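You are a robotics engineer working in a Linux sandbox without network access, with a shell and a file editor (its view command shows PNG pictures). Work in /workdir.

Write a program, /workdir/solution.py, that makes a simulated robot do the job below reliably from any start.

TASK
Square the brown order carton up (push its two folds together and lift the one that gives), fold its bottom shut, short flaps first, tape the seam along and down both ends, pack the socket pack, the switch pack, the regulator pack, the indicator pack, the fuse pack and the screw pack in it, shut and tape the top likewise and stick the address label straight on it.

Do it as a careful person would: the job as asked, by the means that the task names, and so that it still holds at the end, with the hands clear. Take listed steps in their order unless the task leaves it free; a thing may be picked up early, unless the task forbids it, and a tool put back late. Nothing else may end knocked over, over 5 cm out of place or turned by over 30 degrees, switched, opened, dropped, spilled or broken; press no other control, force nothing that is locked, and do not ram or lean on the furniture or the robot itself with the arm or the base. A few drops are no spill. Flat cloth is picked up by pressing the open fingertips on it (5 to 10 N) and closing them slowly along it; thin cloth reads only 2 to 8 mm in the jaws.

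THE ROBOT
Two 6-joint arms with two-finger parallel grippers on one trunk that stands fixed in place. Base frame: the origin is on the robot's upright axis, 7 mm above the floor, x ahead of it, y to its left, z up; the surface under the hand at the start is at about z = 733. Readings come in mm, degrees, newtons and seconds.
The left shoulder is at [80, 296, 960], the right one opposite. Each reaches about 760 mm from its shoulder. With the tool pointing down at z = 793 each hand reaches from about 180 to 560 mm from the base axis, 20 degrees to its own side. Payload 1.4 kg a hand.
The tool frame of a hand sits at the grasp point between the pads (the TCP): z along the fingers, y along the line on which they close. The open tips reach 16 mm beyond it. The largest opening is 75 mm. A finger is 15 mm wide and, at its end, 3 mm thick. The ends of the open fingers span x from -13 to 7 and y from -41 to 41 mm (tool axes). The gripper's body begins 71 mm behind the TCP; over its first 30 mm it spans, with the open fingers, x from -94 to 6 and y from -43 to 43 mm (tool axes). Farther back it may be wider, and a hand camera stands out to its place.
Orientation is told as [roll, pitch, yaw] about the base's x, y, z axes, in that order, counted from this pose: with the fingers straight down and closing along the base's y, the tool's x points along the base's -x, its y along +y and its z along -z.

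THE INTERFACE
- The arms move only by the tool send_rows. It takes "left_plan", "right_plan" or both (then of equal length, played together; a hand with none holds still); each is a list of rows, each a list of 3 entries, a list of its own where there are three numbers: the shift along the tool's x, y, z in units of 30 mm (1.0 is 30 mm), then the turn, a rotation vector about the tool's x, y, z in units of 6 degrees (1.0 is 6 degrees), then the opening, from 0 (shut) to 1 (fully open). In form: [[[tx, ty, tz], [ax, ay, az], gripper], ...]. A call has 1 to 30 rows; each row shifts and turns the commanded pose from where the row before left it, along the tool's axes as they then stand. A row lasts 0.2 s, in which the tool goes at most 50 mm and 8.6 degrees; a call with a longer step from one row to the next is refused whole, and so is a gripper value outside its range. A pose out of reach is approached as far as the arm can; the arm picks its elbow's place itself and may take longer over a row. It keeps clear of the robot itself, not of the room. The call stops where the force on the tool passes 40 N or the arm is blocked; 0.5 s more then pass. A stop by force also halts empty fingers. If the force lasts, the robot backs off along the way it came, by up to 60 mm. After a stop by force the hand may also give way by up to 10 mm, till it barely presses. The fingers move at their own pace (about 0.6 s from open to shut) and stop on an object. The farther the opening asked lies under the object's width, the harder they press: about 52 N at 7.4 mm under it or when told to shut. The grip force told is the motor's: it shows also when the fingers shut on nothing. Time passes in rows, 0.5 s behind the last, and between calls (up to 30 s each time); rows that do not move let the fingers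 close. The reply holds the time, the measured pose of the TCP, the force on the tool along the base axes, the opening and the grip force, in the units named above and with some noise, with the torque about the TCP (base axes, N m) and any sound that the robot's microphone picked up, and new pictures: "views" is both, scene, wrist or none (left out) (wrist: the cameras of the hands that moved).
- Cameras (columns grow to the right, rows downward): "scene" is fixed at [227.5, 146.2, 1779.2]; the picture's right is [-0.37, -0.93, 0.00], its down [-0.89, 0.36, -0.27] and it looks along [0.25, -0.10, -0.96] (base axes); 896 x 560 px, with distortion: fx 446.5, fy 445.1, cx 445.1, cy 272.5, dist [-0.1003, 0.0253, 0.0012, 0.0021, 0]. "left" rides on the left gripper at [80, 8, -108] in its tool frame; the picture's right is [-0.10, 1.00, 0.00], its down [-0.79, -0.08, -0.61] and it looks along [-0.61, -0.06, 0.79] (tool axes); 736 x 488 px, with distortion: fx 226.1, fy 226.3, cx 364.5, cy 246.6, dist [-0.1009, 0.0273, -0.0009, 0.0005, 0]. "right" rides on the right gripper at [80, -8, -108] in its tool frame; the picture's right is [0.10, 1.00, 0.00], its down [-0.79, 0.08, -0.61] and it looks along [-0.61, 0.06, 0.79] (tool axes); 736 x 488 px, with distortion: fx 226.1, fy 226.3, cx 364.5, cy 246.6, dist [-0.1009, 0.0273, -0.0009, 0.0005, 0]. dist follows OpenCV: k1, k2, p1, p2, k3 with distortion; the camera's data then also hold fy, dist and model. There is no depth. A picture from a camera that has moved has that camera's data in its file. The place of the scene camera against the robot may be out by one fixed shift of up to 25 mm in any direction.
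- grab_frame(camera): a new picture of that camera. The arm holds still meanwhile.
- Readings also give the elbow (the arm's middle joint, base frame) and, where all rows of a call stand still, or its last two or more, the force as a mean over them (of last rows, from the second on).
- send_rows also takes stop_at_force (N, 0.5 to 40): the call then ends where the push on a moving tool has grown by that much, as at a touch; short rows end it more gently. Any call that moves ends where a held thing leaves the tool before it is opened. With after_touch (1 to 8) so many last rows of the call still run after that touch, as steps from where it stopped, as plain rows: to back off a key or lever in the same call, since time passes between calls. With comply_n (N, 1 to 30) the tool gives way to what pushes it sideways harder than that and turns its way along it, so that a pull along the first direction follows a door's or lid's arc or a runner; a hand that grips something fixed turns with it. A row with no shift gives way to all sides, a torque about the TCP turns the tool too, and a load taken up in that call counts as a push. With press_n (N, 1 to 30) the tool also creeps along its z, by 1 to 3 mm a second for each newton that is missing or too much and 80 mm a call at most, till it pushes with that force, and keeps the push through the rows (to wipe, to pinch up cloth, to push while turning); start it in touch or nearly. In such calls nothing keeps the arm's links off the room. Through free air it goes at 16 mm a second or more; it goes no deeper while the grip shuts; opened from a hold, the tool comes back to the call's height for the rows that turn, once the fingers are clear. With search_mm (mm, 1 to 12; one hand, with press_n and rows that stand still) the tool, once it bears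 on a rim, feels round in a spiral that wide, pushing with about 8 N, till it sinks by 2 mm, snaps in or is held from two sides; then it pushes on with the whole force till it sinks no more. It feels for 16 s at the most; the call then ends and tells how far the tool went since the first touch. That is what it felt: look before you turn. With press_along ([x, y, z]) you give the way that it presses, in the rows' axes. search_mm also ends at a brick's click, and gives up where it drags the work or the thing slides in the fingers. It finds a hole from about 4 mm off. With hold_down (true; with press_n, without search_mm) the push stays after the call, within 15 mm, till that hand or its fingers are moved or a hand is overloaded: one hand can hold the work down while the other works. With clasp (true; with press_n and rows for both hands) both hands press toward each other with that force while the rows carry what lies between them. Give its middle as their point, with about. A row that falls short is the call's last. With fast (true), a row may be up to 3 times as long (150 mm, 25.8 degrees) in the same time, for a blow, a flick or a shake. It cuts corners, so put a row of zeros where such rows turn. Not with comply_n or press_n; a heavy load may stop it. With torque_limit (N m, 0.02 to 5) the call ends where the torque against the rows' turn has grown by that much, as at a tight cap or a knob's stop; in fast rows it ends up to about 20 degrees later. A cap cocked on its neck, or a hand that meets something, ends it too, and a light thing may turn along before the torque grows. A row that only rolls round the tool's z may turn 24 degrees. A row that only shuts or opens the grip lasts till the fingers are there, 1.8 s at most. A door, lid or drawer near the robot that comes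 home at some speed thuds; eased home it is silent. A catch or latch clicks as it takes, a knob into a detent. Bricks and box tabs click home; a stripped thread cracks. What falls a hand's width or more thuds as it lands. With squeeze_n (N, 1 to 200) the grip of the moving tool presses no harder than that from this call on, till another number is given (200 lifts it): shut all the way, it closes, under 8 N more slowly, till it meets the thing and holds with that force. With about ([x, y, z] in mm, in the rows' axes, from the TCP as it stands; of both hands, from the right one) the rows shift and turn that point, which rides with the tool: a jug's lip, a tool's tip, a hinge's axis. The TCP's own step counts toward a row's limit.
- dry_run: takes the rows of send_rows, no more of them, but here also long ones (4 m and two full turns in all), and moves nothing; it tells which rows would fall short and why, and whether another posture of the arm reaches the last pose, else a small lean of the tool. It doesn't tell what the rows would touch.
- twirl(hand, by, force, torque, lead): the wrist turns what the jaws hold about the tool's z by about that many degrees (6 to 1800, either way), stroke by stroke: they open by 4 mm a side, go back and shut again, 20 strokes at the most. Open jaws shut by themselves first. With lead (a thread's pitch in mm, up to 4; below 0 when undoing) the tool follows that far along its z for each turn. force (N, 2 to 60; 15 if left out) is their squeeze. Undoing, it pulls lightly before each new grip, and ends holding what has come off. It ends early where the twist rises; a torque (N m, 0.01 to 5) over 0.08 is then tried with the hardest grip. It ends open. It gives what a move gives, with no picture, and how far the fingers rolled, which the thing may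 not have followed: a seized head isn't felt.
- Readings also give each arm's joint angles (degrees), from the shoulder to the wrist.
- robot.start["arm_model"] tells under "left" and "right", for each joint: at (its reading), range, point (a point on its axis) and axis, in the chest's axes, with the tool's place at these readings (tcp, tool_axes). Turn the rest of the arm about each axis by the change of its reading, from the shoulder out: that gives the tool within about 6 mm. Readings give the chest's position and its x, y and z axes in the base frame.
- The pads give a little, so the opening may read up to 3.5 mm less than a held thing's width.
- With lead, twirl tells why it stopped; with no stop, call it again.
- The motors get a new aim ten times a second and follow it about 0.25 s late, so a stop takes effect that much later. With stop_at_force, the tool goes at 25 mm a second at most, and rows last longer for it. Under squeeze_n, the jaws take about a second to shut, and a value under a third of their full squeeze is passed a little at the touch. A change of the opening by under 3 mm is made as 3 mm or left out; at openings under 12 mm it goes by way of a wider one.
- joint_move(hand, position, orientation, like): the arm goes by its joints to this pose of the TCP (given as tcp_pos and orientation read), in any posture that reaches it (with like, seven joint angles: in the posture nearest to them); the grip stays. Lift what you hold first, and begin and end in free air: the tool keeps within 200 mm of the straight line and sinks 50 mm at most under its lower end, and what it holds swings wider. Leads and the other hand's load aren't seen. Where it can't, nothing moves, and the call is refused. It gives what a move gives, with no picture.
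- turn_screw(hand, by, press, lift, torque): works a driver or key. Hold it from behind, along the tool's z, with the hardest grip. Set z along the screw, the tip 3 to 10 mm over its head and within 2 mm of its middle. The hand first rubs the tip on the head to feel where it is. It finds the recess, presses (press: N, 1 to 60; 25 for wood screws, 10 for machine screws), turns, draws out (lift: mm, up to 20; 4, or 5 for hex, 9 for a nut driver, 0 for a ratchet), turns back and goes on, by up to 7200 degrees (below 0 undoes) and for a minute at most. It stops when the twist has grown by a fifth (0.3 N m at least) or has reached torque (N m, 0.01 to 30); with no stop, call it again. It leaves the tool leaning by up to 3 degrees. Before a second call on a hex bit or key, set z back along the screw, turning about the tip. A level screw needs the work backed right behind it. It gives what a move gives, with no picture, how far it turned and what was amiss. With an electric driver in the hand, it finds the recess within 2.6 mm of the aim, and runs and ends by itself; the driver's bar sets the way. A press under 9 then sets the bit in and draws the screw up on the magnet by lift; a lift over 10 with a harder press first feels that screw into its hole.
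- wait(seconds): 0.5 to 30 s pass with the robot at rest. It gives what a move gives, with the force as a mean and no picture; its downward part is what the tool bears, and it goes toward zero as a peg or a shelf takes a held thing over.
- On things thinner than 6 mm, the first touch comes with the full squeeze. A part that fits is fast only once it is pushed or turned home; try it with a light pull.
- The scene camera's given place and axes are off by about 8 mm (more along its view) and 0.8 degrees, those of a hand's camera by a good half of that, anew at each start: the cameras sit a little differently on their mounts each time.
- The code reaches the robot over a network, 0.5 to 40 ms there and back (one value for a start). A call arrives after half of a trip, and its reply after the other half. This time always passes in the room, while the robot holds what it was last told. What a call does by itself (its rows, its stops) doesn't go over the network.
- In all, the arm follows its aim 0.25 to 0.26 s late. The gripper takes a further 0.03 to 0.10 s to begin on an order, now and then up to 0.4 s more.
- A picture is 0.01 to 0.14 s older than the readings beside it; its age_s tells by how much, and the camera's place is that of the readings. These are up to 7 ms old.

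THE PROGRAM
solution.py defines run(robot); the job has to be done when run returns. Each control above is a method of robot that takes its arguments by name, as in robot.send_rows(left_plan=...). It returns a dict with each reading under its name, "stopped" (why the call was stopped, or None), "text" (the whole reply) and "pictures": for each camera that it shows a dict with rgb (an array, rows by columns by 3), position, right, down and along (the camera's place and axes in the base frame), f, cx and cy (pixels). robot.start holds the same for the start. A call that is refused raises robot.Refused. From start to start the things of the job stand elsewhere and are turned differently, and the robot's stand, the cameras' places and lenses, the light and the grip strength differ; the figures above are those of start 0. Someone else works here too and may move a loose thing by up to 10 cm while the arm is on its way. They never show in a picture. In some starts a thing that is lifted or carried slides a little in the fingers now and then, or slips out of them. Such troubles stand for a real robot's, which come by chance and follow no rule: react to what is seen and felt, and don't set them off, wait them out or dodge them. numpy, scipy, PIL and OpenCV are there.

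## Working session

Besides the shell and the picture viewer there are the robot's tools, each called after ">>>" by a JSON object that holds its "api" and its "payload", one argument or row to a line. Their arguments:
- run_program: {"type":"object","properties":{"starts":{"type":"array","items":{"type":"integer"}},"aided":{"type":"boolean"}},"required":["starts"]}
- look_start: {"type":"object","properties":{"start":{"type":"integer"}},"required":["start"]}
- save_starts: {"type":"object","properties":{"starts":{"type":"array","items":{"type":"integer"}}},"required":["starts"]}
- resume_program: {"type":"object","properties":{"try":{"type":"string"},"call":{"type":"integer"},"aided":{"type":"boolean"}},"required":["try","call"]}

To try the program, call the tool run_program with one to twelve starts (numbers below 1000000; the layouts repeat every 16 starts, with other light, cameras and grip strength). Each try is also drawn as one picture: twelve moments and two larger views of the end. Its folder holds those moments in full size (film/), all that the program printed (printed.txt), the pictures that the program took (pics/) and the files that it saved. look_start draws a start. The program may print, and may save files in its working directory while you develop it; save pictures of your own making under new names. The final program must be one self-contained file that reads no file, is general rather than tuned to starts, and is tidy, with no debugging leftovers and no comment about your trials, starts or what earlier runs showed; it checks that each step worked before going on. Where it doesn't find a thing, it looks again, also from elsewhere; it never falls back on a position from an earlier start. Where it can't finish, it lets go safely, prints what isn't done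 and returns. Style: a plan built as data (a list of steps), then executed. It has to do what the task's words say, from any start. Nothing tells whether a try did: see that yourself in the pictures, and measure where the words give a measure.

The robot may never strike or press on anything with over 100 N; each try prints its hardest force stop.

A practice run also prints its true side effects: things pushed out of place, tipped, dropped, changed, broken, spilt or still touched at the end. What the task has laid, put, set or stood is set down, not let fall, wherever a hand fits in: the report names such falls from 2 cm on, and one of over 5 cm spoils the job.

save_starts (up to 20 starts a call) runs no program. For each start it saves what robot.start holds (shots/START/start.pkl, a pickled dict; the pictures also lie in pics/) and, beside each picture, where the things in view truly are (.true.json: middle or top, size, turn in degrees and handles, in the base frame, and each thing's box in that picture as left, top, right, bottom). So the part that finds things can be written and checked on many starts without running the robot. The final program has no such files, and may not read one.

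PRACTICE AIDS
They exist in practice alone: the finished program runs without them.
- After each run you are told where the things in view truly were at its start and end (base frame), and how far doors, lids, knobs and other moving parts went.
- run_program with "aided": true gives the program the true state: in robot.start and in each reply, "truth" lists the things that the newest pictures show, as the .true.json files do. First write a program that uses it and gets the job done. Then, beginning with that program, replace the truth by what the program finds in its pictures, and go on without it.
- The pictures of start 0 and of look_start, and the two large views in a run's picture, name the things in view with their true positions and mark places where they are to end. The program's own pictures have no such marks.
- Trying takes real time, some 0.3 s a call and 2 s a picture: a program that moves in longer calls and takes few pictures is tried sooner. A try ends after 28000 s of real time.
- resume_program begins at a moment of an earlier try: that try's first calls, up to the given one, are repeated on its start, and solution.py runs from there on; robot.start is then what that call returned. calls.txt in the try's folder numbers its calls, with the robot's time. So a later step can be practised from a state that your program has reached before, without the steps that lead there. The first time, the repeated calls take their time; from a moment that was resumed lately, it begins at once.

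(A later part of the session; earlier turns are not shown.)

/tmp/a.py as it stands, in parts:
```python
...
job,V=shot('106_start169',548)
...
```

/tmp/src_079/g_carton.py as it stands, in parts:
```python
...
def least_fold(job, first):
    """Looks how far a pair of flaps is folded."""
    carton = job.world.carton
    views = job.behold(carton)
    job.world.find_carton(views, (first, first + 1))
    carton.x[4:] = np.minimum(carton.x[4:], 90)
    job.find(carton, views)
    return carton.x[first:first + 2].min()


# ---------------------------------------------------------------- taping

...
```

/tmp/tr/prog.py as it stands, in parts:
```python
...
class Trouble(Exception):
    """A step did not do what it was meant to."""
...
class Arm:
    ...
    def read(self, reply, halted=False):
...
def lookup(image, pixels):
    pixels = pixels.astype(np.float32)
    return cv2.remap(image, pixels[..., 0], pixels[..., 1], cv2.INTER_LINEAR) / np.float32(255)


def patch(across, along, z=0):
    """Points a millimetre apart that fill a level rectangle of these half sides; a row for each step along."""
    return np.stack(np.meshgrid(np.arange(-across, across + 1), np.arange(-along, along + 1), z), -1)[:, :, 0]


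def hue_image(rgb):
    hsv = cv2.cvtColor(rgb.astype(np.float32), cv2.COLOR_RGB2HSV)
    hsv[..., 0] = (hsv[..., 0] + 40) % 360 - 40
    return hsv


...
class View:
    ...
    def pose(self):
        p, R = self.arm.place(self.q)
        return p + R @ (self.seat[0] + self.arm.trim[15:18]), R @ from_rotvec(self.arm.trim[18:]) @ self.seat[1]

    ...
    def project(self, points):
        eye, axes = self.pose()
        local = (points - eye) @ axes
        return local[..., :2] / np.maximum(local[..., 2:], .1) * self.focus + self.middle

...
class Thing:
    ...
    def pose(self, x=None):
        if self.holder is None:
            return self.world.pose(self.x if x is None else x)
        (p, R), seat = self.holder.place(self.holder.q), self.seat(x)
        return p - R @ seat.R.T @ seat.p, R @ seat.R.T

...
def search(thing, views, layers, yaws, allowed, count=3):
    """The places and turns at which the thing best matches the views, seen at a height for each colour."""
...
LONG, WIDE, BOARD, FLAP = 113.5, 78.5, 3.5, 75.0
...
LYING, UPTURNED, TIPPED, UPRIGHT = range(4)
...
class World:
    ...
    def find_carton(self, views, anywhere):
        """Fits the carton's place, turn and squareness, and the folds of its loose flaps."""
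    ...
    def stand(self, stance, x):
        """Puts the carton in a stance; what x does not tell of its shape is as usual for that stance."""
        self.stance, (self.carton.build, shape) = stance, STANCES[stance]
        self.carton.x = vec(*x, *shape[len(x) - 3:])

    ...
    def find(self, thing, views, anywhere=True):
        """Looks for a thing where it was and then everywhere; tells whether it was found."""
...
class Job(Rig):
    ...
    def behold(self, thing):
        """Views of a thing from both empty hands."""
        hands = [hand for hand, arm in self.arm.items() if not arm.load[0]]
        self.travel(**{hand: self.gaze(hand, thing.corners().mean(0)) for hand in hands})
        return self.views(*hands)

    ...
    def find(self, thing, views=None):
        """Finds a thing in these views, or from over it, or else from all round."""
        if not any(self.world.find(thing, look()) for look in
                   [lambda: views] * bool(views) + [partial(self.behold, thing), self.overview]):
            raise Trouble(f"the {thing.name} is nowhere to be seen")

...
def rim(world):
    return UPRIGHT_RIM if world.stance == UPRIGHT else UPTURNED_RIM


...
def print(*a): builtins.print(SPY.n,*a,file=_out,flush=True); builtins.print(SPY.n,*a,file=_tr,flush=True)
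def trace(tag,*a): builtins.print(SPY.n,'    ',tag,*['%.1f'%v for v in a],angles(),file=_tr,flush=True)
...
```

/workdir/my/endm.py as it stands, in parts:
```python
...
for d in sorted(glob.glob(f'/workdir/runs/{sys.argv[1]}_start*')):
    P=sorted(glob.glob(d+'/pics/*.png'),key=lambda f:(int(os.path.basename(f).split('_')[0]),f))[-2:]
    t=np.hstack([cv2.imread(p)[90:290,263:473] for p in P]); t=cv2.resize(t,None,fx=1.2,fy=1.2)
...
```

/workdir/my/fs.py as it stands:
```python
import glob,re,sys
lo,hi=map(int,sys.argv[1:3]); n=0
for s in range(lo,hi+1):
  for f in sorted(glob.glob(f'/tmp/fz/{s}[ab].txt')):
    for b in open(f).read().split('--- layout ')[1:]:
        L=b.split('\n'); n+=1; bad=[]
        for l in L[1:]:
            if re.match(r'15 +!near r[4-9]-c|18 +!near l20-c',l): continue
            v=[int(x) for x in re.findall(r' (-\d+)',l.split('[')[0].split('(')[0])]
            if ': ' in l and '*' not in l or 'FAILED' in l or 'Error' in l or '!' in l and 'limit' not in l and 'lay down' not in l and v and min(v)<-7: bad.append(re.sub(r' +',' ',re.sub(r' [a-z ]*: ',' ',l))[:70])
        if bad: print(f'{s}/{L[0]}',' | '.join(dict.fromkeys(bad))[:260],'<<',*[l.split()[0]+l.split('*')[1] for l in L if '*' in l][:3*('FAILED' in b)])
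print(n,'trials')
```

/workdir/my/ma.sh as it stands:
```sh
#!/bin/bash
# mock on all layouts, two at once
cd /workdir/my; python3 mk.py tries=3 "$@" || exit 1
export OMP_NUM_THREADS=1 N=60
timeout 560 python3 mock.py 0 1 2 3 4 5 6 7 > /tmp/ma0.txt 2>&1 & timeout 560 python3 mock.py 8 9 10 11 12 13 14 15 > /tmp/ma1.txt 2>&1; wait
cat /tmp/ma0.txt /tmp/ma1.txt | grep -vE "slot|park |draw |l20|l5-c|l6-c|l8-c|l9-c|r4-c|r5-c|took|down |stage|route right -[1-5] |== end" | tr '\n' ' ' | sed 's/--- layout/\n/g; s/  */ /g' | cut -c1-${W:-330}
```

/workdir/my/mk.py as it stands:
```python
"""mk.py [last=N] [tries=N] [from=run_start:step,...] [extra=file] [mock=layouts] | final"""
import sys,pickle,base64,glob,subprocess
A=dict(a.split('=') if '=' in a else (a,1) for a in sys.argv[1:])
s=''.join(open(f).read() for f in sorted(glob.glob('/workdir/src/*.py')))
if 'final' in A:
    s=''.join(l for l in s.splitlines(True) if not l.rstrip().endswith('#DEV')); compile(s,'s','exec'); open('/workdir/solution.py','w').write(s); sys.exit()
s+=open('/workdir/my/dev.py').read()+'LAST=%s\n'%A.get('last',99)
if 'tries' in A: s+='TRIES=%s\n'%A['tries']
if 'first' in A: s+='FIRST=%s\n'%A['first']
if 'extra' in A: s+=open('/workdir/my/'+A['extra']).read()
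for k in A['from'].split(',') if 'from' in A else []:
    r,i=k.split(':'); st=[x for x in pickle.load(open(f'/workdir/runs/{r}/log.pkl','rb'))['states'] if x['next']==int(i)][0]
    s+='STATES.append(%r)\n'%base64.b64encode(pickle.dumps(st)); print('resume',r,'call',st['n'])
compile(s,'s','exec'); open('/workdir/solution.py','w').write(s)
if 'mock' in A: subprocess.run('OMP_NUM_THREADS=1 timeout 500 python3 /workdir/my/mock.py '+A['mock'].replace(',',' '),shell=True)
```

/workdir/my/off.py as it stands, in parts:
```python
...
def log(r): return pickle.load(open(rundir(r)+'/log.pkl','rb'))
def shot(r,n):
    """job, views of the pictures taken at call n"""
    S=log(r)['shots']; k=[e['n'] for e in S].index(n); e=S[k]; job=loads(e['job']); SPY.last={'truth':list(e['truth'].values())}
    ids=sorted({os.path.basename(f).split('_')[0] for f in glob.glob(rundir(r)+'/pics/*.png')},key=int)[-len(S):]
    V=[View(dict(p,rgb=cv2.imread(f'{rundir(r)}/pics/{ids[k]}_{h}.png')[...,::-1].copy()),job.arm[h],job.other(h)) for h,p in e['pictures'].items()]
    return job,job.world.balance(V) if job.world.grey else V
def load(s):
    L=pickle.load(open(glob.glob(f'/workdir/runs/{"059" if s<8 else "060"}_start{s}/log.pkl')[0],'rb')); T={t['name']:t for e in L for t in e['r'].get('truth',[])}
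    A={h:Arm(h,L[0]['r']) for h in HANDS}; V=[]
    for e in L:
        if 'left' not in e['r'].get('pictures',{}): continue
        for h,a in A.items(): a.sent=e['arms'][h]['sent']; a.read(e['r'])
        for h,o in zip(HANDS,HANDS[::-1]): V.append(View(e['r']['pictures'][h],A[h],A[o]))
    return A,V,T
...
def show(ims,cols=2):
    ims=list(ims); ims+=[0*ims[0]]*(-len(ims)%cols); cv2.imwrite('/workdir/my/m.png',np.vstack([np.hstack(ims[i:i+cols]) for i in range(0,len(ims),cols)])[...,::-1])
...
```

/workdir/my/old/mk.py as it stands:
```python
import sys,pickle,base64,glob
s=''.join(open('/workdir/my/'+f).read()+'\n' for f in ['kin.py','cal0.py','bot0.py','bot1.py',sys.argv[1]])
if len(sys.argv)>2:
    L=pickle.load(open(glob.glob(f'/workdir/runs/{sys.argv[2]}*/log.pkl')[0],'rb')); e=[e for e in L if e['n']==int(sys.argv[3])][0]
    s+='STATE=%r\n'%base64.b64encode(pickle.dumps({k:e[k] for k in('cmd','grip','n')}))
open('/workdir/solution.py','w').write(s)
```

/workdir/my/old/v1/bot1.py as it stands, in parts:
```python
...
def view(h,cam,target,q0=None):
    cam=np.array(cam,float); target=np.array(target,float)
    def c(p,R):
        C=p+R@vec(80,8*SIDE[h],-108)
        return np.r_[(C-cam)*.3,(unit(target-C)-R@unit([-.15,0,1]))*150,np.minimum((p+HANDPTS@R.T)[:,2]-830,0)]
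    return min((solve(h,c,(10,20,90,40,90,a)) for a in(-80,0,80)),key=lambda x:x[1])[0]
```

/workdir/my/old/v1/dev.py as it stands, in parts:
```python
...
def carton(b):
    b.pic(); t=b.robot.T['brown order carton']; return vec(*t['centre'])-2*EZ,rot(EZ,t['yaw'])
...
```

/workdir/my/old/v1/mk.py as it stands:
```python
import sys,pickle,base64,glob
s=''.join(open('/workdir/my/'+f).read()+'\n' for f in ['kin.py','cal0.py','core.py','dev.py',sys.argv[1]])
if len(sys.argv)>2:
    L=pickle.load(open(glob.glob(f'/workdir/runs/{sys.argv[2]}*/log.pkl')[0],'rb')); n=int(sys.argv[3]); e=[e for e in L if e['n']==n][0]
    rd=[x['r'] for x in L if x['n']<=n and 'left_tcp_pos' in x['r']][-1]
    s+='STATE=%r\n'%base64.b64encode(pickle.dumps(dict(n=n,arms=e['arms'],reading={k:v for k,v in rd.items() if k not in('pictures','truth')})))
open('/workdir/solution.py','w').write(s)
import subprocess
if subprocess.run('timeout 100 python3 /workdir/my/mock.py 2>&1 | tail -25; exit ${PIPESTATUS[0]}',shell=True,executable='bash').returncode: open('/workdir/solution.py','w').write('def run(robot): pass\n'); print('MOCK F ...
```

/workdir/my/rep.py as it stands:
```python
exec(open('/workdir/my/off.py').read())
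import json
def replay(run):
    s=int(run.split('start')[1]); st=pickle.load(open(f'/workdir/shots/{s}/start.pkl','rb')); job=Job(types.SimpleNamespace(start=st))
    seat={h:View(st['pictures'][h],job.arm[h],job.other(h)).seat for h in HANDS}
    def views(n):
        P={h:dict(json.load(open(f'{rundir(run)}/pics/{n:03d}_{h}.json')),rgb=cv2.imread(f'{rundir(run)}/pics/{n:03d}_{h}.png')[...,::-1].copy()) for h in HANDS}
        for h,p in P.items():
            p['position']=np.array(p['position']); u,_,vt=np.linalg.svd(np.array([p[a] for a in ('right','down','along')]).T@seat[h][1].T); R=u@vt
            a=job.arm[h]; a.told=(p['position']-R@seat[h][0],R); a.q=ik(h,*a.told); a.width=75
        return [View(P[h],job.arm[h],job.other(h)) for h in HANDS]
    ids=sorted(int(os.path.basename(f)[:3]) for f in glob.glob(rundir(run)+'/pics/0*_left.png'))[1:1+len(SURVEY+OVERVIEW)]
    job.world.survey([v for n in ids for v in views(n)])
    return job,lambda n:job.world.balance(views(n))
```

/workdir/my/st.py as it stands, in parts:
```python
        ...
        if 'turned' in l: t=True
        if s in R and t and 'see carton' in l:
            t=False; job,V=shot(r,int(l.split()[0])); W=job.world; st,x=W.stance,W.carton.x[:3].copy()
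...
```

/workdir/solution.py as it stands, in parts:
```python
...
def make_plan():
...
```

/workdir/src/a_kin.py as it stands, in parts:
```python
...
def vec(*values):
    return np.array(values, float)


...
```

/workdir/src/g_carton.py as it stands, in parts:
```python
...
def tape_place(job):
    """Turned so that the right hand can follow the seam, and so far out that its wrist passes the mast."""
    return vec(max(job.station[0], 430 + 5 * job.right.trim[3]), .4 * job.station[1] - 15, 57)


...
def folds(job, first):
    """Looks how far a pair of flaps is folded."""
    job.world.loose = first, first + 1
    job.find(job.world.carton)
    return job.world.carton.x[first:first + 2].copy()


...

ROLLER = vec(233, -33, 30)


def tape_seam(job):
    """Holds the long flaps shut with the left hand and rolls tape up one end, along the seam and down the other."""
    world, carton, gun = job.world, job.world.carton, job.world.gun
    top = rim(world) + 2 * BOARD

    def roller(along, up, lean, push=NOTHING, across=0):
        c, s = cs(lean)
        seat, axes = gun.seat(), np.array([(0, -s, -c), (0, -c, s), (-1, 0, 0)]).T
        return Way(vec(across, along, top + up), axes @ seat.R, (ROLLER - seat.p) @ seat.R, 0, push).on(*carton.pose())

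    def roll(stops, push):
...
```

View /workdir/my/m.png

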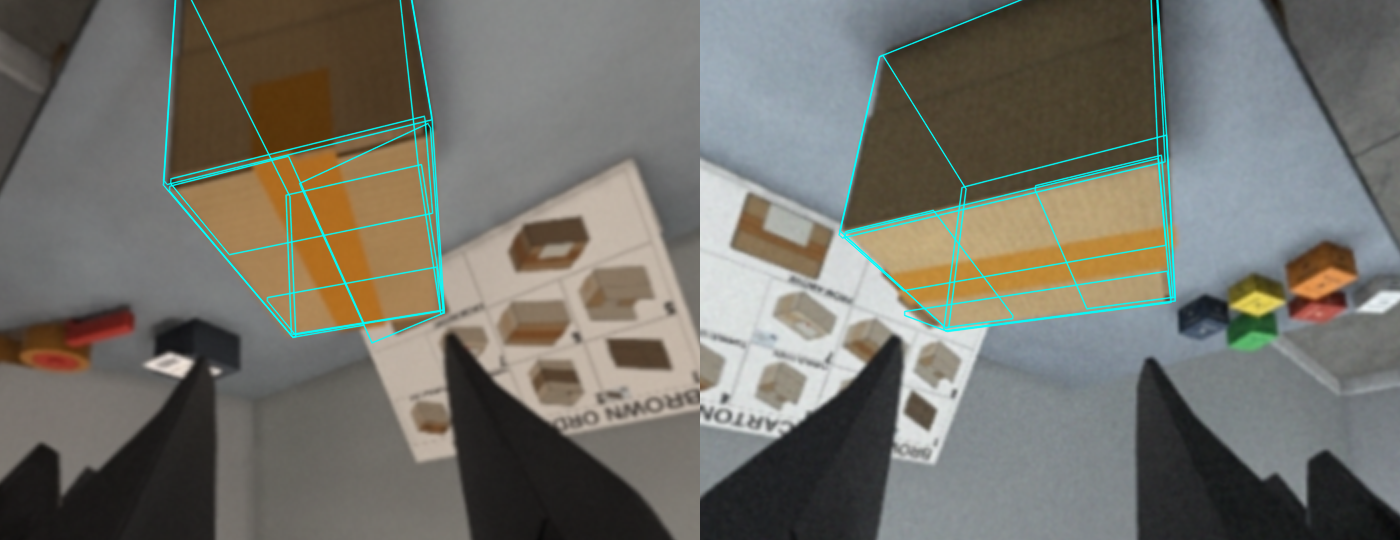

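```bash
cd /workdir && cat > /tmp/t.py <<'E'
exec(open('/workdir/my/off.py').read())
import re
from multiprocessing import Pool
def charts(job,V):
    W=job.world; o,A=W.carton.pose(); spots=o+patch(70,105,rim(W)+2*BOARD)@A.T
    return [lookup(v.rgb,v.project(spots))/v.grey for v in V]
def one(f):
    r=f.split('/')[-2]; L=open(f).read().splitlines(); out=[]
    try: S=log(r)['shots']
    except Exception as e: return out
    for i,l in enumerate(L):
        if re.search(r'   tape 1\d',l):
            post=[m for m in L[i+1:i+12] if 'see carton' in m][:1]; pre=[m for m in L[:i] if 'see carton' in m and re.search(r'b[bt]5\d',m)][-2:-1]
            for kind,ms in (('post',post),('pre',pre)):
                for m in ms:
                    try: job,V=shot(r,int(m.split()[0]))
                    except Exception as e: continue
                    W=job.world
                    if len(V)!=2 or len(W.carton.x)!=8: continue
                    W.loose=(6,7); W.carton.x[6:]=90; W.find_carton(V,True); out.append((r,kind,W.carton.x.copy(),np.float16(charts(job,V))))
    return out
F=sorted(glob.glob('/workdir/runs/09[3-9]*/trace.txt')+glob.glob('/workdir/runs/1[01]*/trace.txt'))
with Pool(6) as p: R=sum(p.map(one,F,1),[])
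pickle.dump(R,open('/tmp/tapecharts.pkl','wb')); print(len(R),sum(r[1]=='post' for r in R))
for k in ('post','pre'): print(k,np.percentile([r[2][6:].min() for r in R if r[1]==k],(0,5,50,95,100)),np.percentile([r[2][6:].max() for r in R if r[1]==k],(0,5,50,95,100)))
ims=[np.uint8(np.clip(np.hstack(np.float32(r[3]))*110,0,255)) for r in R[::7][:20]]; show(ims,5)
E
nproc; OMP_NUM_THREADS=1 timeout 550 python3 /tmp/t.py
```

```text
2
232 116
post [82 86 90 96 99] [87 90 94 104 106]
pre [43 53 72 94 95] [55 70 94 98 100]
```

View /workdir/my/m.png

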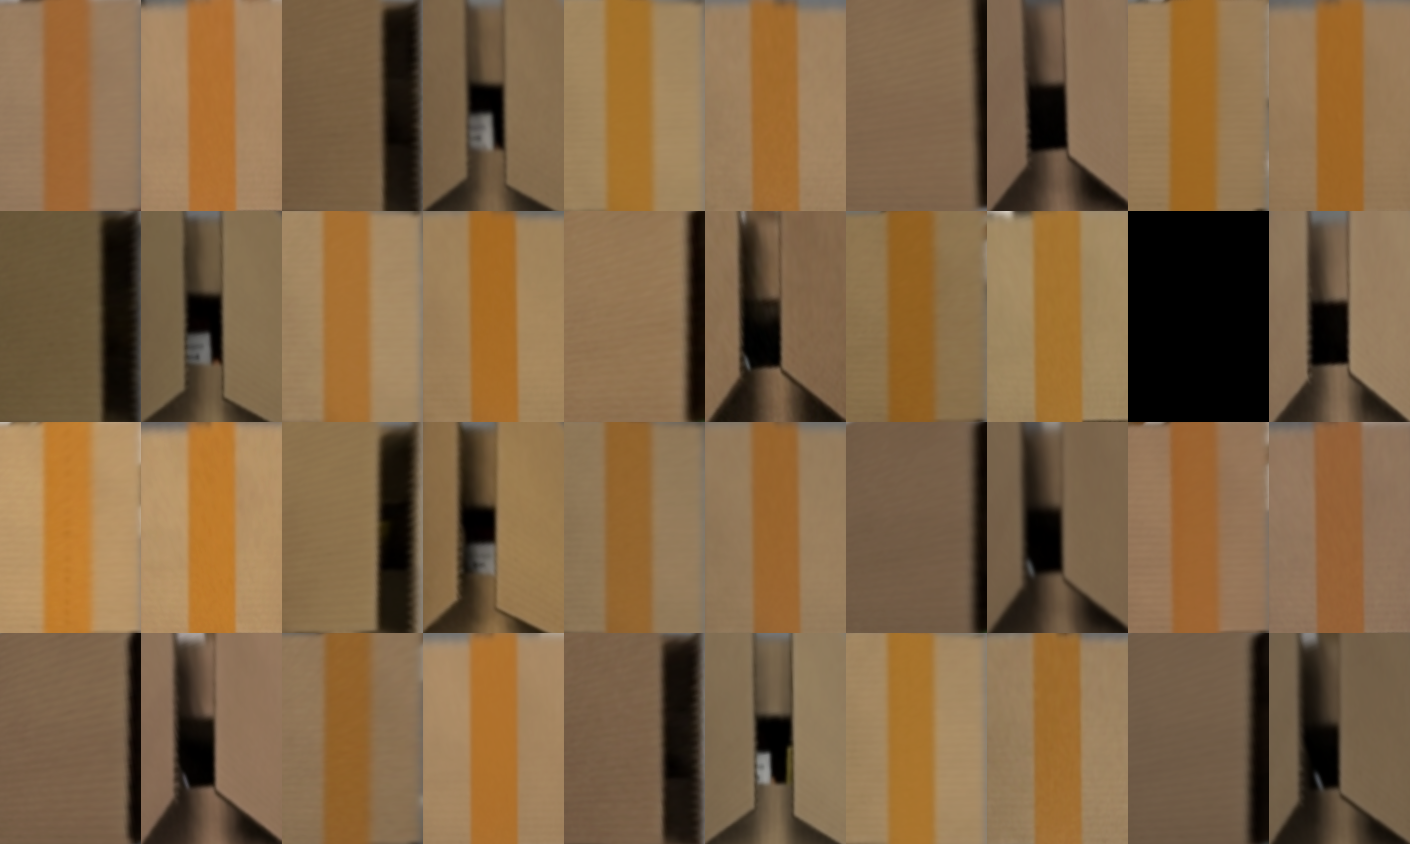

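```bash
cd /workdir && cat > /tmp/t2.py <<'E'
exec(open('/workdir/my/off.py').read())
R=pickle.load(open('/tmp/tapecharts.pkl','rb'))
def score(C):
    ch=np.float32(C).mean(0)[20:-20,15:-15]; d=hue_image(ch)[...,1]
    return (d[:,47:64].mean(1)-np.maximum(d[:,:15].mean(1),d[:,-15:].mean(1))).min()
def score2(C):
    ch=np.float32(C).mean(0)[20:-20,15:-15]; d=hue_image(ch)[...,1]
    return d[:,47:64].mean(1).min()-np.median(d[:,[0,-1]])
for f in (score,score2):
  for k in ('post','pre'):
    s=sorted((round(float(f(r[3])),3),r[0]) for r in R if r[1]==k); print(k,s[:4],s[len(s)//2],s[-3:])
E
python3 /tmp/t2.py; grep -n "def behold" -A14 src/e_job.py; grep -n "folds(\|loose" src/*.py; grep -n "heard\|folds\|label_pose\|def views\|behold" my/mock.py my/fs.py my/dev.py | cut -c1-220
```

```text
post [(0.257, '114_start204'), (0.26, '114_start206'), (0.267, '106_start171'), (0.27, '106_start166')] (0.299, '114_start191') [(0.335, '097_start150'), (0.34, '114_start202'), (0.342, '097_start149')]
pre [(-0.286, '111_start176'), (-0.285, '112_start176'), (-0.207, '111_start178'), (-0.186, '114_start200')] (-0.029, '097_start142') [(-0.005, '114_start207'), (-0.004, '111_start186'), (-0.003, '097_start141')]
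post [(0.261, '114_start204'), (0.265, '114_start206'), (0.27, '106_start166'), (0.274, '106_start171')] (0.302, '097_start140') [(0.338, '097_start150'), (0.343, '114_start202'), (0.344, '097_start149')]
pre [(-0.283, '111_start176'), (-0.283, '112_start176'), (-0.177, '111_start178'), (-0.173, '097_start140')] (-0.026, '102_start160') [(0.01, '097_start141'), (0.013, '106_start175'), (0.014, '114_start199')]
125:    def behold(self, thing):
126-        """Views of a thing from both empty hands."""
127-        hands = [hand for hand, arm in self.arm.items() if not arm.load[0]]
128-        self.travel(**{hand: self.gaze(hand, thing.corners().mean(0)) for hand in hands})
129-        return self.views(*hands)
130-
131-    def overview(self):
132-        views, hands = [], [hand for hand, arm in self.arm.items() if not arm.load[0]]
133-        for q in OVERVIEW:
134-            self.travel(**{hand: self.arm[hand].posture(q, 75) for hand in hands})
135-            views += self.views(*hands)
136-        return views
137-
138-    def find(self, thing, views=None):
139-        """Finds a thing in these views, or from over it, or else from all round."""
src/d_world.py:97:        self.corner, self.loose, self.stances = NOTHING, (), ()
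src/d_world.py:264:        """Fits the carton's place, turn and squareness, and the folds of its loose flaps."""
src/d_world.py:268:                    *(30 if i in self.loose else .01 for i in range(4, 8)))[:len(carton.x)]
src/f_things.py:112:    """Sets a thing down; if it hangs askew and keeps the hand up, a loose grip lets it settle."""
src/g_carton.py:312:    if short and job.world.loose and carton.x[4:6].min() < 20:
src/g_carton.py:314:    start = dict(zip(HANDS, np.clip(folds(job, first), 0, last / 2) if job.world.loose else carton.x[first:]))
src/g_carton.py:316:    job.world.loose = first, first + 1
src/g_carton.py:326:    if folds(job, first).min() < (62 if short else 35):
src/g_carton.py:331:def folds(job, first):
src/g_carton.py:333:    job.world.loose = first, first + 1
src/g_carton.py:340:    job.world.loose = ()
src/g_carton.py:418:    if folds(job, 6).min() < 75 or not cut:
my/mock.py:21:        def wait(s,seconds): s.r['time']+=seconds; SPY.job.heard='rip,'*18+'snap'; return dict(s.r)
my/mock.py:27:    World.survey=_survey; World.find=lambda *a,**k:True; World.balance=lambda s,v:v; holds=lambda *a:True; refine=lambda *a,**k:1; note=lambda *a:0; cover=lambda *a,**k:0; lies_inside=lambda *a:True; _offs=
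my/dev.py:17:            if extra and all(l.startswith('heard: rip') for l in extra): trace(str(extra))
my/dev.py:61:    P=old(job,hands); heard,job.heard=job.heard,''
my/dev.py:62:    SPY.log.append(dict(n=SPY.n,job=dumps(job),truth=now(),pictures={h:{k:v for k,v in p.items() if k!='rgb'} for h,p in P.items()})); job.heard=heard
my/dev.py:87:            job.heard=''; saved.append(dict(job=dumps(job),next=i+1,n=SPY.n,time=SPY.last['time'],tcp={h:a.told[0] for h,a in job.arm.items()}))
```

```bash
cd /workdir && python3 - <<'E'
f='src/g_carton.py'; s=open(f).read()
s=s.replace('''ROLLER = vec(233, -33, 30)

''','''ROLLER = vec(233, -33, 30)


def tape_shows(world, views):
    """Whether a strip of deeper colour than the card runs all along the seam."""
    origin, axes = world.carton.pose()
    spots = origin + patch(55, 85, rim(world) + 2 * BOARD) @ axes.T
    depth = hue_image(np.mean([lookup(view.rgb, view.project(spots)) / view.grey for view in views], 0))[..., 1]
    seam, card = depth[:, 47:64].mean(1), np.median(depth[:, [0, -1]])
    trace('strip %.2f' % (seam.min() - card))  #DEV
    return seam.min() > card + .12

''',1)
old='''    if folds(job, 6).min() < 75 or not cut:
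        raise Trouble("the tape does not hold the flaps")
    if silence > 7:
        raise Trouble("the tape has not stuck all the way")
'''
new='''    views = job.behold(carton)
    job.find(carton, views)
    if not tape_shows(world, views):
        carton.x[6:], world.loose = 55, (6, 7)
        raise Trouble("no tape lies along the seam")
    if silence > 7 or not cut:
        raise Trouble("the tape has not stuck all the way")
'''
assert old in s; s=s.replace(old,new); open(f,'w').write(s)
E
diff -r src my/old/src113; sed -n 27p my/mock.py; grep -n "def tape_place" -A8 src/*.py
cat > /tmp/t3.py <<'E'
exec(open('/workdir/my/rep.py').read())
from multiprocessing import Pool
def one(d):
    r=d.split('/')[-1]; job,views=replay(r); W=job.world; out=[]
    globals()['trace']=lambda *a:out.append(a[0]) if str(a[0]).startswith('strip') else 0
    ids=sorted({int(os.path.basename(f).split('_')[0]) for f in glob.glob(d+'/pics/*.png')}); post=[b for a,b in zip(ids,ids[1:]) if b-a>60]
    for n in post:
        V=views(n); W.stand(UPRIGHT if n==post[-1] else UPTURNED,(*tape_place(job)[:3],88,90,90,90,90)); W.loose=()
        f=W.find_carton(V,True); out.append((n,round(f,2))); out.append(tape_shows(W,V))
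    return r,out
with Pool(2) as p:
    for r in p.imap(one,sorted(glob.glob('/workdir/runs/11[35]_*'))): print(*r,flush=True)
E
OMP_NUM_THREADS=1 timeout 570 python3 /tmp/t3.py
```

```text
diff -r src/g_carton.py my/old/src113/g_carton.py
349,358d348
< def tape_shows(world, views):
<     """Whether a strip of deeper colour than the card runs all along the seam."""
<     origin, axes = world.carton.pose()
<     spots = origin + patch(55, 85, rim(world) + 2 * BOARD) @ axes.T
<     depth = hue_image(np.mean([lookup(view.rgb, view.project(spots)) / view.grey for view in views], 0))[..., 1]
<     seam, card = depth[:, 47:64].mean(1), np.median(depth[:, [0, -1]])
<     trace('strip %.2f' % (seam.min() - card))  #DEV
<     return seam.min() > card + .12
< 
< 
428,433c418,420
<     views = job.behold(carton)
<     job.find(carton, views)
<     if not tape_shows(world, views):
<         carton.x[6:], world.loose = 55, (6, 7)
<         raise Trouble("no tape lies along the seam")
<     if silence > 7 or not cut:
---
>     if folds(job, 6).min() < 75 or not cut:
>         raise Trouble("the tape does not hold the flaps")
>     if silence > 7:
    World.survey=_survey; World.find=lambda *a,**k:True; World.balance=lambda s,v:v; holds=lambda *a:True; refine=lambda *a,**k:1; note=lambda *a:0; cover=lambda *a,**k:0; lies_inside=lambda *a:True; _offs=itertools.cycle((20,-20,0)); off_middle=lambda j,p,v:next(_offs) if SLOTS[p.name][2]>40 else 0; label_pose=lambda *a:NOTHING
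src/g_carton.py:189:def tape_place(job):
src/g_carton.py-190-    """Turned so that the right hand can follow the seam, and so far out that its wrist passes the mast."""
src/g_carton.py-191-    return vec(max(job.station[0], 430 + 5 * job.right.trim[3]), .4 * job.station[1] - 15, 57)
src/g_carton.py-192-
src/g_carton.py-193-
src/g_carton.py-194-def packing_place(job):
src/g_carton.py-195-    return vec(job.station[0] - 15, 75, 0)
src/g_carton.py-196-
src/g_carton.py-197-multiprocessing.pool.RemoteTraceback: 
"""
Traceback (most recent call last):
  File "/tmp/t3.py", line 4, in one
    r=d.split('/')[-1]; job,views=replay(r); W=job.world; out=[]
                                  ~~~~~~^^^
  File "<string>", line 4, in replay
FileNotFoundError: [Errno 2] No such file or directory: '/workdir/shots/187/start.pkl'
"""

The above exception was the direct cause of the following exception:

Traceback (most recent call last):
  File "/tmp/t3.py", line 12, in <module>
    for r in p.imap(one,sorted(glob.glob('/workdir/runs/11[35]_*'))): print(*r,flush=True)
             ~~~~~~^^^^^^^^^^^^^^^^^^^^^^^^^^^^^^^^^^^^^^^^^^^^^^^^^
FileNotFoundError: [Errno 2] No such file or directory: '/workdir/shots/187/start.pkl'
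```

>>> {"api": "save_starts", "payload": {
  "starts": [187,188,189,190,191,192,193,194,195,197,198]
}}

```text
shots/187: start.pkl, pics/000_scene.true.json, pics/000_right.true.json, pics/000_left.true.json
shots/188: start.pkl, pics/000_scene.true.json, pics/000_right.true.json, pics/000_left.true.json
shots/189: start.pkl, pics/000_scene.true.json, pics/000_right.true.json, pics/000_left.true.json
shots/190: start.pkl, pics/000_scene.true.json, pics/000_right.true.json, pics/000_left.true.json
shots/191: start.pkl, pics/000_scene.true.json, pics/000_right.true.json, pics/000_left.true.json
shots/192: start.pkl, pics/000_scene.true.json, pics/000_right.true.json, pics/000_left.true.json
shots/193: start.pkl, pics/000_scene.true.json, pics/000_right.true.json, pics/000_left.true.json
shots/194: start.pkl, pics/000_scene.true.json, pics/000_right.true.json, pics/000_left.true.json
shots/195: start.pkl, pics/000_scene.true.json, pics/000_right.true.json, pics/000_left.true.json
shots/197: start.pkl, pics/000_scene.true.json, pics/000_right.true.json, pics/000_left.true.json
shots/198: start.pkl, pics/000_scene.true.json, pics/000_right.true.json, pics/000_left.true.json
```

>>> {"api": "save_starts", "payload": {
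  "starts": [215,216,217,218,219,220,221,222,223,224,226]
}}

```text
shots/215: start.pkl, pics/000_scene.true.json, pics/000_right.true.json, pics/000_left.true.json
shots/216: start.pkl, pics/000_scene.true.json, pics/000_right.true.json, pics/000_left.true.json
shots/217: start.pkl, pics/000_scene.true.json, pics/000_right.true.json, pics/000_left.true.json
shots/218: start.pkl, pics/000_scene.true.json, pics/000_right.true.json, pics/000_left.true.json
shots/219: start.pkl, pics/000_scene.true.json, pics/000_right.true.json, pics/000_left.true.json
shots/220: start.pkl, pics/000_scene.true.json, pics/000_right.true.json, pics/000_left.true.json
shots/221: start.pkl, pics/000_scene.true.json, pics/000_right.true.json, pics/000_left.true.json
shots/222: start.pkl, pics/000_scene.true.json, pics/000_right.true.json, pics/000_left.true.json
shots/223: start.pkl, pics/000_scene.true.json, pics/000_right.true.json, pics/000_left.true.json
shots/224: start.pkl, pics/000_scene.true.json, pics/000_right.true.json, pics/000_left.true.json
shots/226: start.pkl, pics/000_scene.true.json, pics/000_right.true.json, pics/000_left.true.json
```

```bash
cd /workdir && sed -i 's/^    return job,lambda n:/    job.station=choose_station(job.world)\n    return job,lambda n:/' my/rep.py && sed -i 's/label_pose=lambda \*a:NOTHING/label_pose=lambda *a:NOTHING; tape_shows=lambda *a:True/' my/mock.py && grep -n "global" my/mock.py | cut -c1-200; OMP_NUM_THREADS=1 timeout 570 python3 /tmp/t3.py
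```

```text
113_start187 [(377, 0.63), 'strip 0.29', np.True_, (653, 0.64), 'strip 0.28', np.True_]
113_start188 [(290, 0.62), 'strip 0.31', np.True_, (575, 0.6), 'strip 0.30', np.True_]
113_start189 [(270, 0.68), 'strip 0.32', np.True_, (566, 0.59), 'strip 0.31', np.True_]
113_start190 [(311, 0.66), 'strip 0.31', np.True_, (595, 0.57), 'strip 0.29', np.True_]
113_start191 [(265, 0.64), 'strip 0.30', np.True_, (540, 0.57), 'strip 0.29', np.True_]
113_start192 [(350, 0.51), 'strip 0.29', np.True_, (624, 0.6), 'strip 0.28', np.True_]
113_start193 [(393, 0.6), 'strip 0.30', np.True_, (664, 0.63), 'strip 0.29', np.True_]
113_start194 [(292, 0.63), 'strip 0.28', np.True_, (568, 0.63), 'strip 0.27', np.True_]
113_start195 [(301, 0.62), 'strip 0.28', np.True_, (611, 0.62), 'strip 0.28', np.True_]
113_start196 [(287, 0.62), 'strip 0.30', np.True_, (382, 0.61), 'strip 0.30', np.True_, (656, 0.56), 'strip 0.28', np.True_]
113_start197 [(310, 0.6), 'strip 0.32', np.True_, (586, 0.59), 'strip 0.31', np.True_]
113_start198 [(287, 0.59), 'strip 0.31', np.True_, (567, 0.61), 'strip 0.30', np.True_]
115_start215 [(285, 0.61), 'strip 0.30', np.True_, (561, 0.59), 'strip 0.29', np.True_]
115_start216 [(282, 0.56), 'strip 0.32', np.True_, (631, 0.62), 'strip 0.30', np.True_]
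115_start217 [(314, 0.65), 'strip 0.32', np.True_, (591, 0.62), 'strip 0.31', np.True_]
115_start218 [(347, 0.64), 'strip 0.31', np.True_, (619, 0.57), 'strip 0.29', np.True_]
115_start219 [(293, 0.62), 'strip 0.31', np.True_, (568, 0.64), 'strip 0.30', np.True_]
115_start220 [(295, 0.6), 'strip 0.32', np.True_, (603, 0.59), 'strip 0.31', np.True_]
115_start221 [(283, 0.64), 'strip 0.30', np.True_, (574, 0.58), 'strip 0.29', np.True_]
115_start222 [(320, 0.67), 'strip 0.32', np.True_, (604, 0.63), 'strip 0.30', np.True_]
115_start223 [(266, 0.6), 'strip 0.30', np.True_, (568, 0.65), 'strip 0.29', np.True_]
115_start224 [(315, 0.55), 'strip 0.31', np.True_, (590, 0.62), 'strip 0.30', np.True_]
```

```bash
cd /workdir && sed -i "s#11\[35\]_\*#115_start22[56]#" /tmp/t3.py && OMP_NUM_THREADS=1 timeout 300 python3 /tmp/t3.py; awk '$1>=566 && $1<=582' runs/114_start196/trace.txt | cut -c1-220; grep -n "def jaws" -A22 src/b_arm.py src/e_job.py | cut -d- -f3- | head -40; grep -h "pinch the label" runs/*/printed.txt | cut -c1-170 | sort | uniq -c; grep -l "pinch the label" runs/*/printed.txt; grep -l "label is not in" runs/*/printed.txt
```

```text
115_start225 [(331, 0.57), 'strip 0.34', np.True_, (424, 0.55), 'strip 0.33', np.True_, (698, 0.61), 'strip 0.32', np.True_]
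115_start226 [(287, 0.56), 'strip 0.33', np.True_, (568, 0.6), 'strip 0.31', np.True_]
568    see tape [420 -166 3] d [-2 0 -2] 0.47 err [-0 1 -1] 
568 == 28 lay the address label on t1337 real 1811
570    see label [538 -351 -10] d [-1 1 -0] 0.72 err [-2 1 0] 
572   >> ['stopped in row 2 (right hand): the force on the tool passed its limit at 40 N (the readings are from after the stop); the commanded pose is now the me']
572 pinch the label: stopped in row 2 (right hand): the force on the tool passed its limit at 40 N (the readings are from after the stop); the commanded pose is now the measured one
578    see carton [417 83 -3 92 90 90 90 90] d [-2 2 0] 0.56 err [-1 -1 0] lw87 fb90 bt90 lt92 rt91 ft90
580    label at [-2 16] 0.0 [111 77] 0.9 1.7
src/b_arm.py:258:    def jaws(self, hand, grip, rows=4, **options):
        self.play({hand: [self.arm[hand].goal.but(grip=grip)] * rows}, **options)

    def pictures(self, hands):
        return self.play({hand: [self.arm[hand].goal] for hand in hands}, views="wrist")["pictures"]

    def wait(self, seconds):
        self.call("wait", seconds=seconds)

    def anchor(self):
        """Rows are steps from the last command; this makes that command known again after a stop."""
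        for hand, arm in self.arm.items():
            arm.sent = arm.told
            self.call("joint_move", hand=hand, **arm.reading)
      1 pinch the label: stopped in row 1 (right hand): the force on the tool passed its limit at 43 N (the readings are from after the stop); the commanded pose is now the measu
runs/113_start191/printed.txt
runs/113_start191/printed.txt
```

```bash
cd /workdir && cmp solution.py my/old/final113.py && echo "solution = final113"; diff -rq src my/old/src113; timeout 560 bash my/ma.sh 2>&1 | tail -24 | cut -c1-200
```

```text
solution = final113
Files src/g_carton.py and my/old/src113/g_carton.py differ

 0 
 1 
 2 
 3 
 4 
 5 9 !route right 0 (0, 3, 9, 1) [16, 16] [186 -196 1138] 
 6 
 7 15 !near r6-carton -14 
 8 23 !route left -3 (0, 2, 4, 1) [16, 16] [191 189 1141] 
 9 
 10 15 !route left 0 (0, 2, 12, 1) [14, 16] [186 219 1126] 
 11 9 !route left -2 (0, 3, 4, 1) [14, 16] [214 180 1139] 
 12 
 13 9 !route right 0 (0, 6, 4, 1) [16, 16] [311 -48 905] 
 14 
 15 13 !near r18-label feeder 1 14 !near r18-label feeder 1 14 !route right 0 (0, 2, 4, 1) [1, 16] [200 -168 1135] 
```

```bash
cd /workdir && python3 my/mk.py final && cp solution.py my/old/final117.py && rm -rf my/old/src117 && cp -r src my/old/src117 && diff solution.py my/old/final113.py; grep -n "DEV\|trace(\|truth\|open(" solution.py; python3 -c "import solution; print(len(solution.make_plan()), 'steps')"
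```

```text
2043,2051d2042
< def tape_shows(world, views):
<     """Whether a strip of deeper colour than the card runs all along the seam."""
<     origin, axes = world.carton.pose()
<     spots = origin + patch(55, 85, rim(world) + 2 * BOARD) @ axes.T
<     depth = hue_image(np.mean([lookup(view.rgb, view.project(spots)) / view.grey for view in views], 0))[..., 1]
<     seam, card = depth[:, 47:64].mean(1), np.median(depth[:, [0, -1]])
<     return seam.min() > card + .12
< 
< 
2118,2123c2109,2111
<     views = job.behold(carton)
<     job.find(carton, views)
<     if not tape_shows(world, views):
<         carton.x[6:], world.loose = 55, (6, 7)
<         raise Trouble("no tape lies along the seam")
<     if silence > 7 or not cut:
---
>     if folds(job, 6).min() < 75 or not cut:
>         raise Trouble("the tape does not hold the flaps")
>     if silence > 7:
31 steps
```

>>> {"api": "run_program", "payload": {
  "starts": [240,241,242,243,244,245,246,247,248,249,251,255]
}}

```text
start 240: the program ran to its end; ended at 1382 s after 583 calls; force stops 0; side effects: none; picture: runs/120_start240/film.png
truly, at the start (base frame, mm): brown order carton middle [371.0, 14.0, 735.0], turned -99.0 degrees; socket pack middle [683.0, 281.0, 755.0], turned 1.0 degrees; brown order carton inside top [325.0, 21.0, 811.0], turned -99.0 degrees; switch pack middle [332.0, 279.0, 755.0], turned -162.0 degrees; regulator pack middle [335.0, 189.0, 754.0], turned -93.0 degrees; indicator pack middle [407.0, 377.0, 747.0], turned -108.0 degrees; fuse pack middle [540.0, 165.0, 749.0], turned 12.0 degrees; screw pack middle [500.0, 303.0, 748.0], turned -99.0 degrees; address label middle [388.0, -503.0, 808.0], turned -93.0 degrees; brown order carton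 front bottom flap middle [281.0, 28.0, 735.0], turned to 0.0 degrees (shut 90.0, open 0.0); brown order carton left bottom flap middle [290.0, 62.0, 741.0], turned to 0.0 degrees (shut 90.0, open 0.0); brown order carton back bottom flap middle [258.0, -120.0, 744.0], turned to 0.0 degrees (shut 90.0, open 0.0); brown order carton left wall middle [376.0, 48.0, 741.0], turned to 2.0 degrees (shut 90.0, open 0.0); brown order carton back wall middle [348.0, -134.0, 744.0], turned to 178.0 degrees (shut 90.0, open 0.0); brown order carton right bottom flap middle [256.0, -156.0, 737.0], turned to -0.0 degrees (shut 90.0, open 0.0); brown order carton right wall middle [342.0, -169.0, 737.0], turned to 2.0 degrees (shut 90.0, open 0.0)
truly, at the end (base frame, mm): brown order carton middle [509.0, -1.0, 788.0], turned -91.0 degrees; address label middle [457.0, -2.0, 843.0], turned -1.0 degrees; red tape gun middle [438.0, -307.0, 762.0], turned -17.0 degrees; label feeder middle [414.0, -505.0, 770.0], turned -93.0 degrees; brown order carton left top flap middle [435.0, 70.0, 837.0], turned to 90.8 degrees (shut 90.0, open 0.0); brown order carton right top flap middle [429.0, -77.0, 836.0], turned to 91.2 degrees (shut 90.0, open 0.0); brown order carton left wall middle [434.0, 108.0, 788.0], turned to 87.4 degrees (shut 90.0, open 0.0); brown order carton right wall middle [430.0, -115.0, 788.0], turned to 87.4 degrees (shut 90.0, open 0.0); brown order carton back top flap middle [393.0, -6.0, 841.0], turned to 90.2 degrees (shut 90.0, open 0.0); brown order carton front top flap middle [471.0, -1.0, 841.0], turned to 90.1 degrees (shut 90.0, open 0.0)
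truly, parts that move: brown order carton front bottom flap turns from 90 (shut) to 0 (open) degrees: 0 at the start, 0 to 90.4 on the way, 90 at the end; brown order carton left bottom flap turns from 90 (shut) to 0 (open) degrees: 0 at the start, 0 to 150.9 on the way, 89.7 at the end; brown order carton back bottom flap turns from 90 (shut) to 0 (open) degrees: 0 at the start, 0 to 90.4 on the way, 90 at the end; brown order carton left wall turns from 90 (shut) to 0 (open) degrees: 2 at the start, 2 to 135 on the way, 87.4 at the end; brown order carton back wall turns from 90 (shut) to 0 (open) degrees: 178 at the start, 45 to 178 on the way, 92.6 at the end; brown order carton right bottom flap turns from 90 (shut) to 0 (open) degrees: -0 at the start, -0 to 154.2 on the way, 89.7 at the end; brown order carton right wall turns from 90 (shut) to 0 (open) degrees: 2 at the start, 2 to 135 on the way, 87.4 at the end; brown order carton right top flap turns from 90 (shut) to 0 (open) degrees: -0 at the start, -0 to 150.6 on the way, 91.2 at the end

start 241: the program ran to its end; ended at 1455 s after 611 calls; force stops 0; side effects: none; picture: runs/120_start241/film.png
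truly, at the start (base frame, mm): brown order carton middle [482.0, 87.0, 745.0], turned -107.0 degrees; socket pack middle [334.0, 183.0, 765.0], turned -130.0 degrees; brown order carton inside top [437.0, 101.0, 822.0], turned -107.0 degrees; switch pack middle [493.0, 296.0, 765.0], turned -165.0 degrees; regulator pack middle [672.0, 69.0, 764.0], turned 118.0 degrees; indicator pack middle [610.0, 266.0, 757.0], turned -176.0 degrees; fuse pack middle [698.0, 335.0, 759.0], turned 173.0 degrees; screw pack middle [688.0, -26.0, 758.0], turned -125.0 degrees; address label middle [605.0, -518.0, 818.0], turned -98.0 degrees; brown order carton back bottom flap middle [351.0, -29.0, 754.0], turned to 0.0 degrees (shut 90.0, open 0.0); brown order carton back wall middle [438.0, -56.0, 754.0], turned to 178.0 degrees (shut 90.0, open 0.0); brown order carton left bottom flap middle [408.0, 147.0, 751.0], turned to 0.0 degrees (shut 90.0, open 0.0); brown order carton front bottom flap middle [394.0, 114.0, 745.0], turned to 0.0 degrees (shut 90.0, open 0.0); brown order carton back top flap middle [525.0, -83.0, 754.0], turned to 0.0 degrees (shut 90.0, open 0.0); brown order carton left wall middle [492.0, 121.0, 751.0], turned to 2.0 degrees (shut 90.0, open 0.0); brown order carton front top flap middle [569.0, 61.0, 745.0], turned to 0.0 degrees (shut 90.0, open 0.0)
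truly, at the end (base frame, mm): brown order carton middle [495.0, -2.0, 798.0], turned -92.0 degrees; address label middle [443.0, -2.0, 853.0], turned -2.0 degrees; red tape gun middle [487.0, -353.0, 772.0], turned 2.0 degrees; brown order carton right top flap middle [413.0, -76.0, 847.0], turned to 90.0 degrees (shut 90.0, open 0.0); brown order carton right wall middle [413.0, -114.0, 798.0], turned to 87.4 degrees (shut 90.0, open 0.0); brown order carton left top flap middle [422.0, 71.0, 846.0], turned to 92.2 degrees (shut 90.0, open 0.0); brown order carton left wall middle [422.0, 109.0, 798.0], turned to 87.4 degrees (shut 90.0, open 0.0); label feeder middle [631.0, -521.0, 781.0], turned -98.0 degrees; brown order carton back top flap middle [379.0, -4.0, 851.0], turned to 90.2 degrees (shut 90.0, open 0.0); brown order carton front top flap middle [456.0, -1.0, 851.0], turned to 90.3 degrees (shut 90.0, open 0.0); brown order carton back wall middle [341.0, -3.0, 798.0], turned to 92.6 degrees (shut 90.0, open 0.0)
truly, parts that move: brown order carton back bottom flap turns from 90 (shut) to 0 (open) degrees: 0 at the start, 0 to 90.4 on the way, 90 at the end; brown order carton back wall turns from 90 (shut) to 0 (open) degrees: 178 at the start, 45 to 178 on the way, 92.6 at the end; brown order carton left bottom flap turns from 90 (shut) to 0 (open) degrees: 0 at the start, 0 to 152.7 on the way, 89.7 at the end; brown order carton front bottom flap turns from 90 (shut) to 0 (open) degrees: 0 at the start, 0 to 90.4 on the way, 90 at the end; brown order carton back top flap turns from 90 (shut) to 0 (open) degrees: 0 at the start, 0 to 90.3 on the way, 90.2 at the end; brown order carton left wall turns from 90 (shut) to 0 (open) degrees: 2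 at the start, 2 to 135 on the way, 87.4 at the end; brown order carton front top flap turns from 90 (shut) to 0 (open) degrees: 0 at the start, 0 to 90.4 on the way, 90.3 at the end; brown order carton right bottom flap turns from 90 (shut) to 0 (open) degrees: -0 at the start, -0 to 152 on the way, 89.7 at the end

start 242: the program ran to its end; ended at 1350 s after 583 calls; force stops 0; side effects: none; picture: runs/120_start242/film.png
truly, at the start (base frame, mm): brown order carton middle [424.0, 123.0, 752.0], turned -97.0 degrees; socket pack middle [487.0, 476.0, 772.0], turned 13.0 degrees; brown order carton inside top [378.0, 129.0, 828.0], turned -97.0 degrees; switch pack middle [324.0, 330.0, 772.0], turned -52.0 degrees; regulator pack middle [586.0, 477.0, 771.0], turned 158.0 degrees; indicator pack middle [660.0, 334.0, 764.0], turned 102.0 degrees; fuse pack middle [452.0, 341.0, 766.0], turned -84.0 degrees; screw pack middle [613.0, 162.0, 765.0], turned -1.0 degrees; address label middle [439.0, -387.0, 825.0], turned -97.0 degrees; brown order carton back bottom flap middle [316.0, -15.0, 761.0], turned to 0.0 degrees (shut 90.0, open 0.0); brown order carton back wall middle [407.0, -26.0, 761.0], turned to 178.0 degrees (shut 90.0, open 0.0); brown order carton front bottom flap middle [334.0, 134.0, 752.0], turned to 0.0 degrees (shut 90.0, open 0.0); brown order carton left bottom flap middle [342.0, 168.0, 758.0], turned to 0.0 degrees (shut 90.0, open 0.0); brown order carton back top flap middle [497.0, -37.0, 761.0], turned to 0.0 degrees (shut 90.0, open 0.0); red tape gun middle [386.0, -230.0, 779.0], turned -7.0 degrees; brown order carton left wall middle [429.0, 158.0, 758.0], turned to 2.0 degrees (shut 90.0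, open 0.0)
truly, at the end (base frame, mm): brown order carton middle [487.0, -2.0, 805.0], turned -94.0 degrees; address label middle [438.0, 2.0, 860.0], turned -4.0 degrees; label feeder middle [465.0, -390.0, 787.0], turned -97.0 degrees; red tape gun middle [387.0, -229.0, 779.0], turned -7.0 degrees; brown order carton left top flap middle [417.0, 74.0, 854.0], turned to 90.0 degrees (shut 90.0, open 0.0); brown order carton left wall middle [419.0, 112.0, 805.0], turned to 87.4 degrees (shut 90.0, open 0.0); brown order carton right top flap middle [403.0, -73.0, 853.0], turned to 91.2 degrees (shut 90.0, open 0.0); brown order carton right wall middle [401.0, -111.0, 805.0], turned to 87.4 degrees (shut 90.0, open 0.0); brown order carton back top flap middle [371.0, 0.0, 858.0], turned to 90.2 degrees (shut 90.0, open 0.0); brown order carton front top flap middle [449.0, 1.0, 858.0], turned to 90.3 degrees (shut 90.0, open 0.0); brown order carton back wall middle [333.0, 3.0, 805.0], turned to 92.6 degrees (shut 90.0, open 0.0)
truly, parts that move: brown order carton back bottom flap turns from 90 (shut) to 0 (open) degrees: 0 at the start, 0 to 90.4 on the way, 90 at the end; brown order carton back wall turns from 90 (shut) to 0 (open) degrees: 178 at the start, 45 to 178 on the way, 92.6 at the end; brown order carton front bottom flap turns from 90 (shut) to 0 (open) degrees: 0 at the start, 0 to 90.4 on the way, 90 at the end; brown order carton left bottom flap turns from 90 (shut) to 0 (open) degrees: 0 at the start, 0 to 150.2 on the way, 89.7 at the end; brown order carton back top flap turns from 90 (shut) to 0 (open) degrees: 0 at the start, -0.2 to 90.3 on the way, 90.2 at the end; brown order carton left wall turns from 90 (shut) to 0 (open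) degrees: 2 at the start, 2 to 135 on the way, 87.4 at the end; brown order carton left top flap turns from 90 (shut) to 0 (open) degrees: 0 at the start, -1.5 to 148.2 on the way, 90 at the end; brown order carton front top flap turns from 90 (shut) to 0 (open) degrees: 0 at the start, 0 to 90.3 on the way, 90.3 at the end
pack the regulator pack: the jaws closed to 0 mm on the regulator pack

start 243: the program ran to its end; ended at 1466 s after 616 calls; force stops 0; side effects: none; picture: runs/120_start243/film.png
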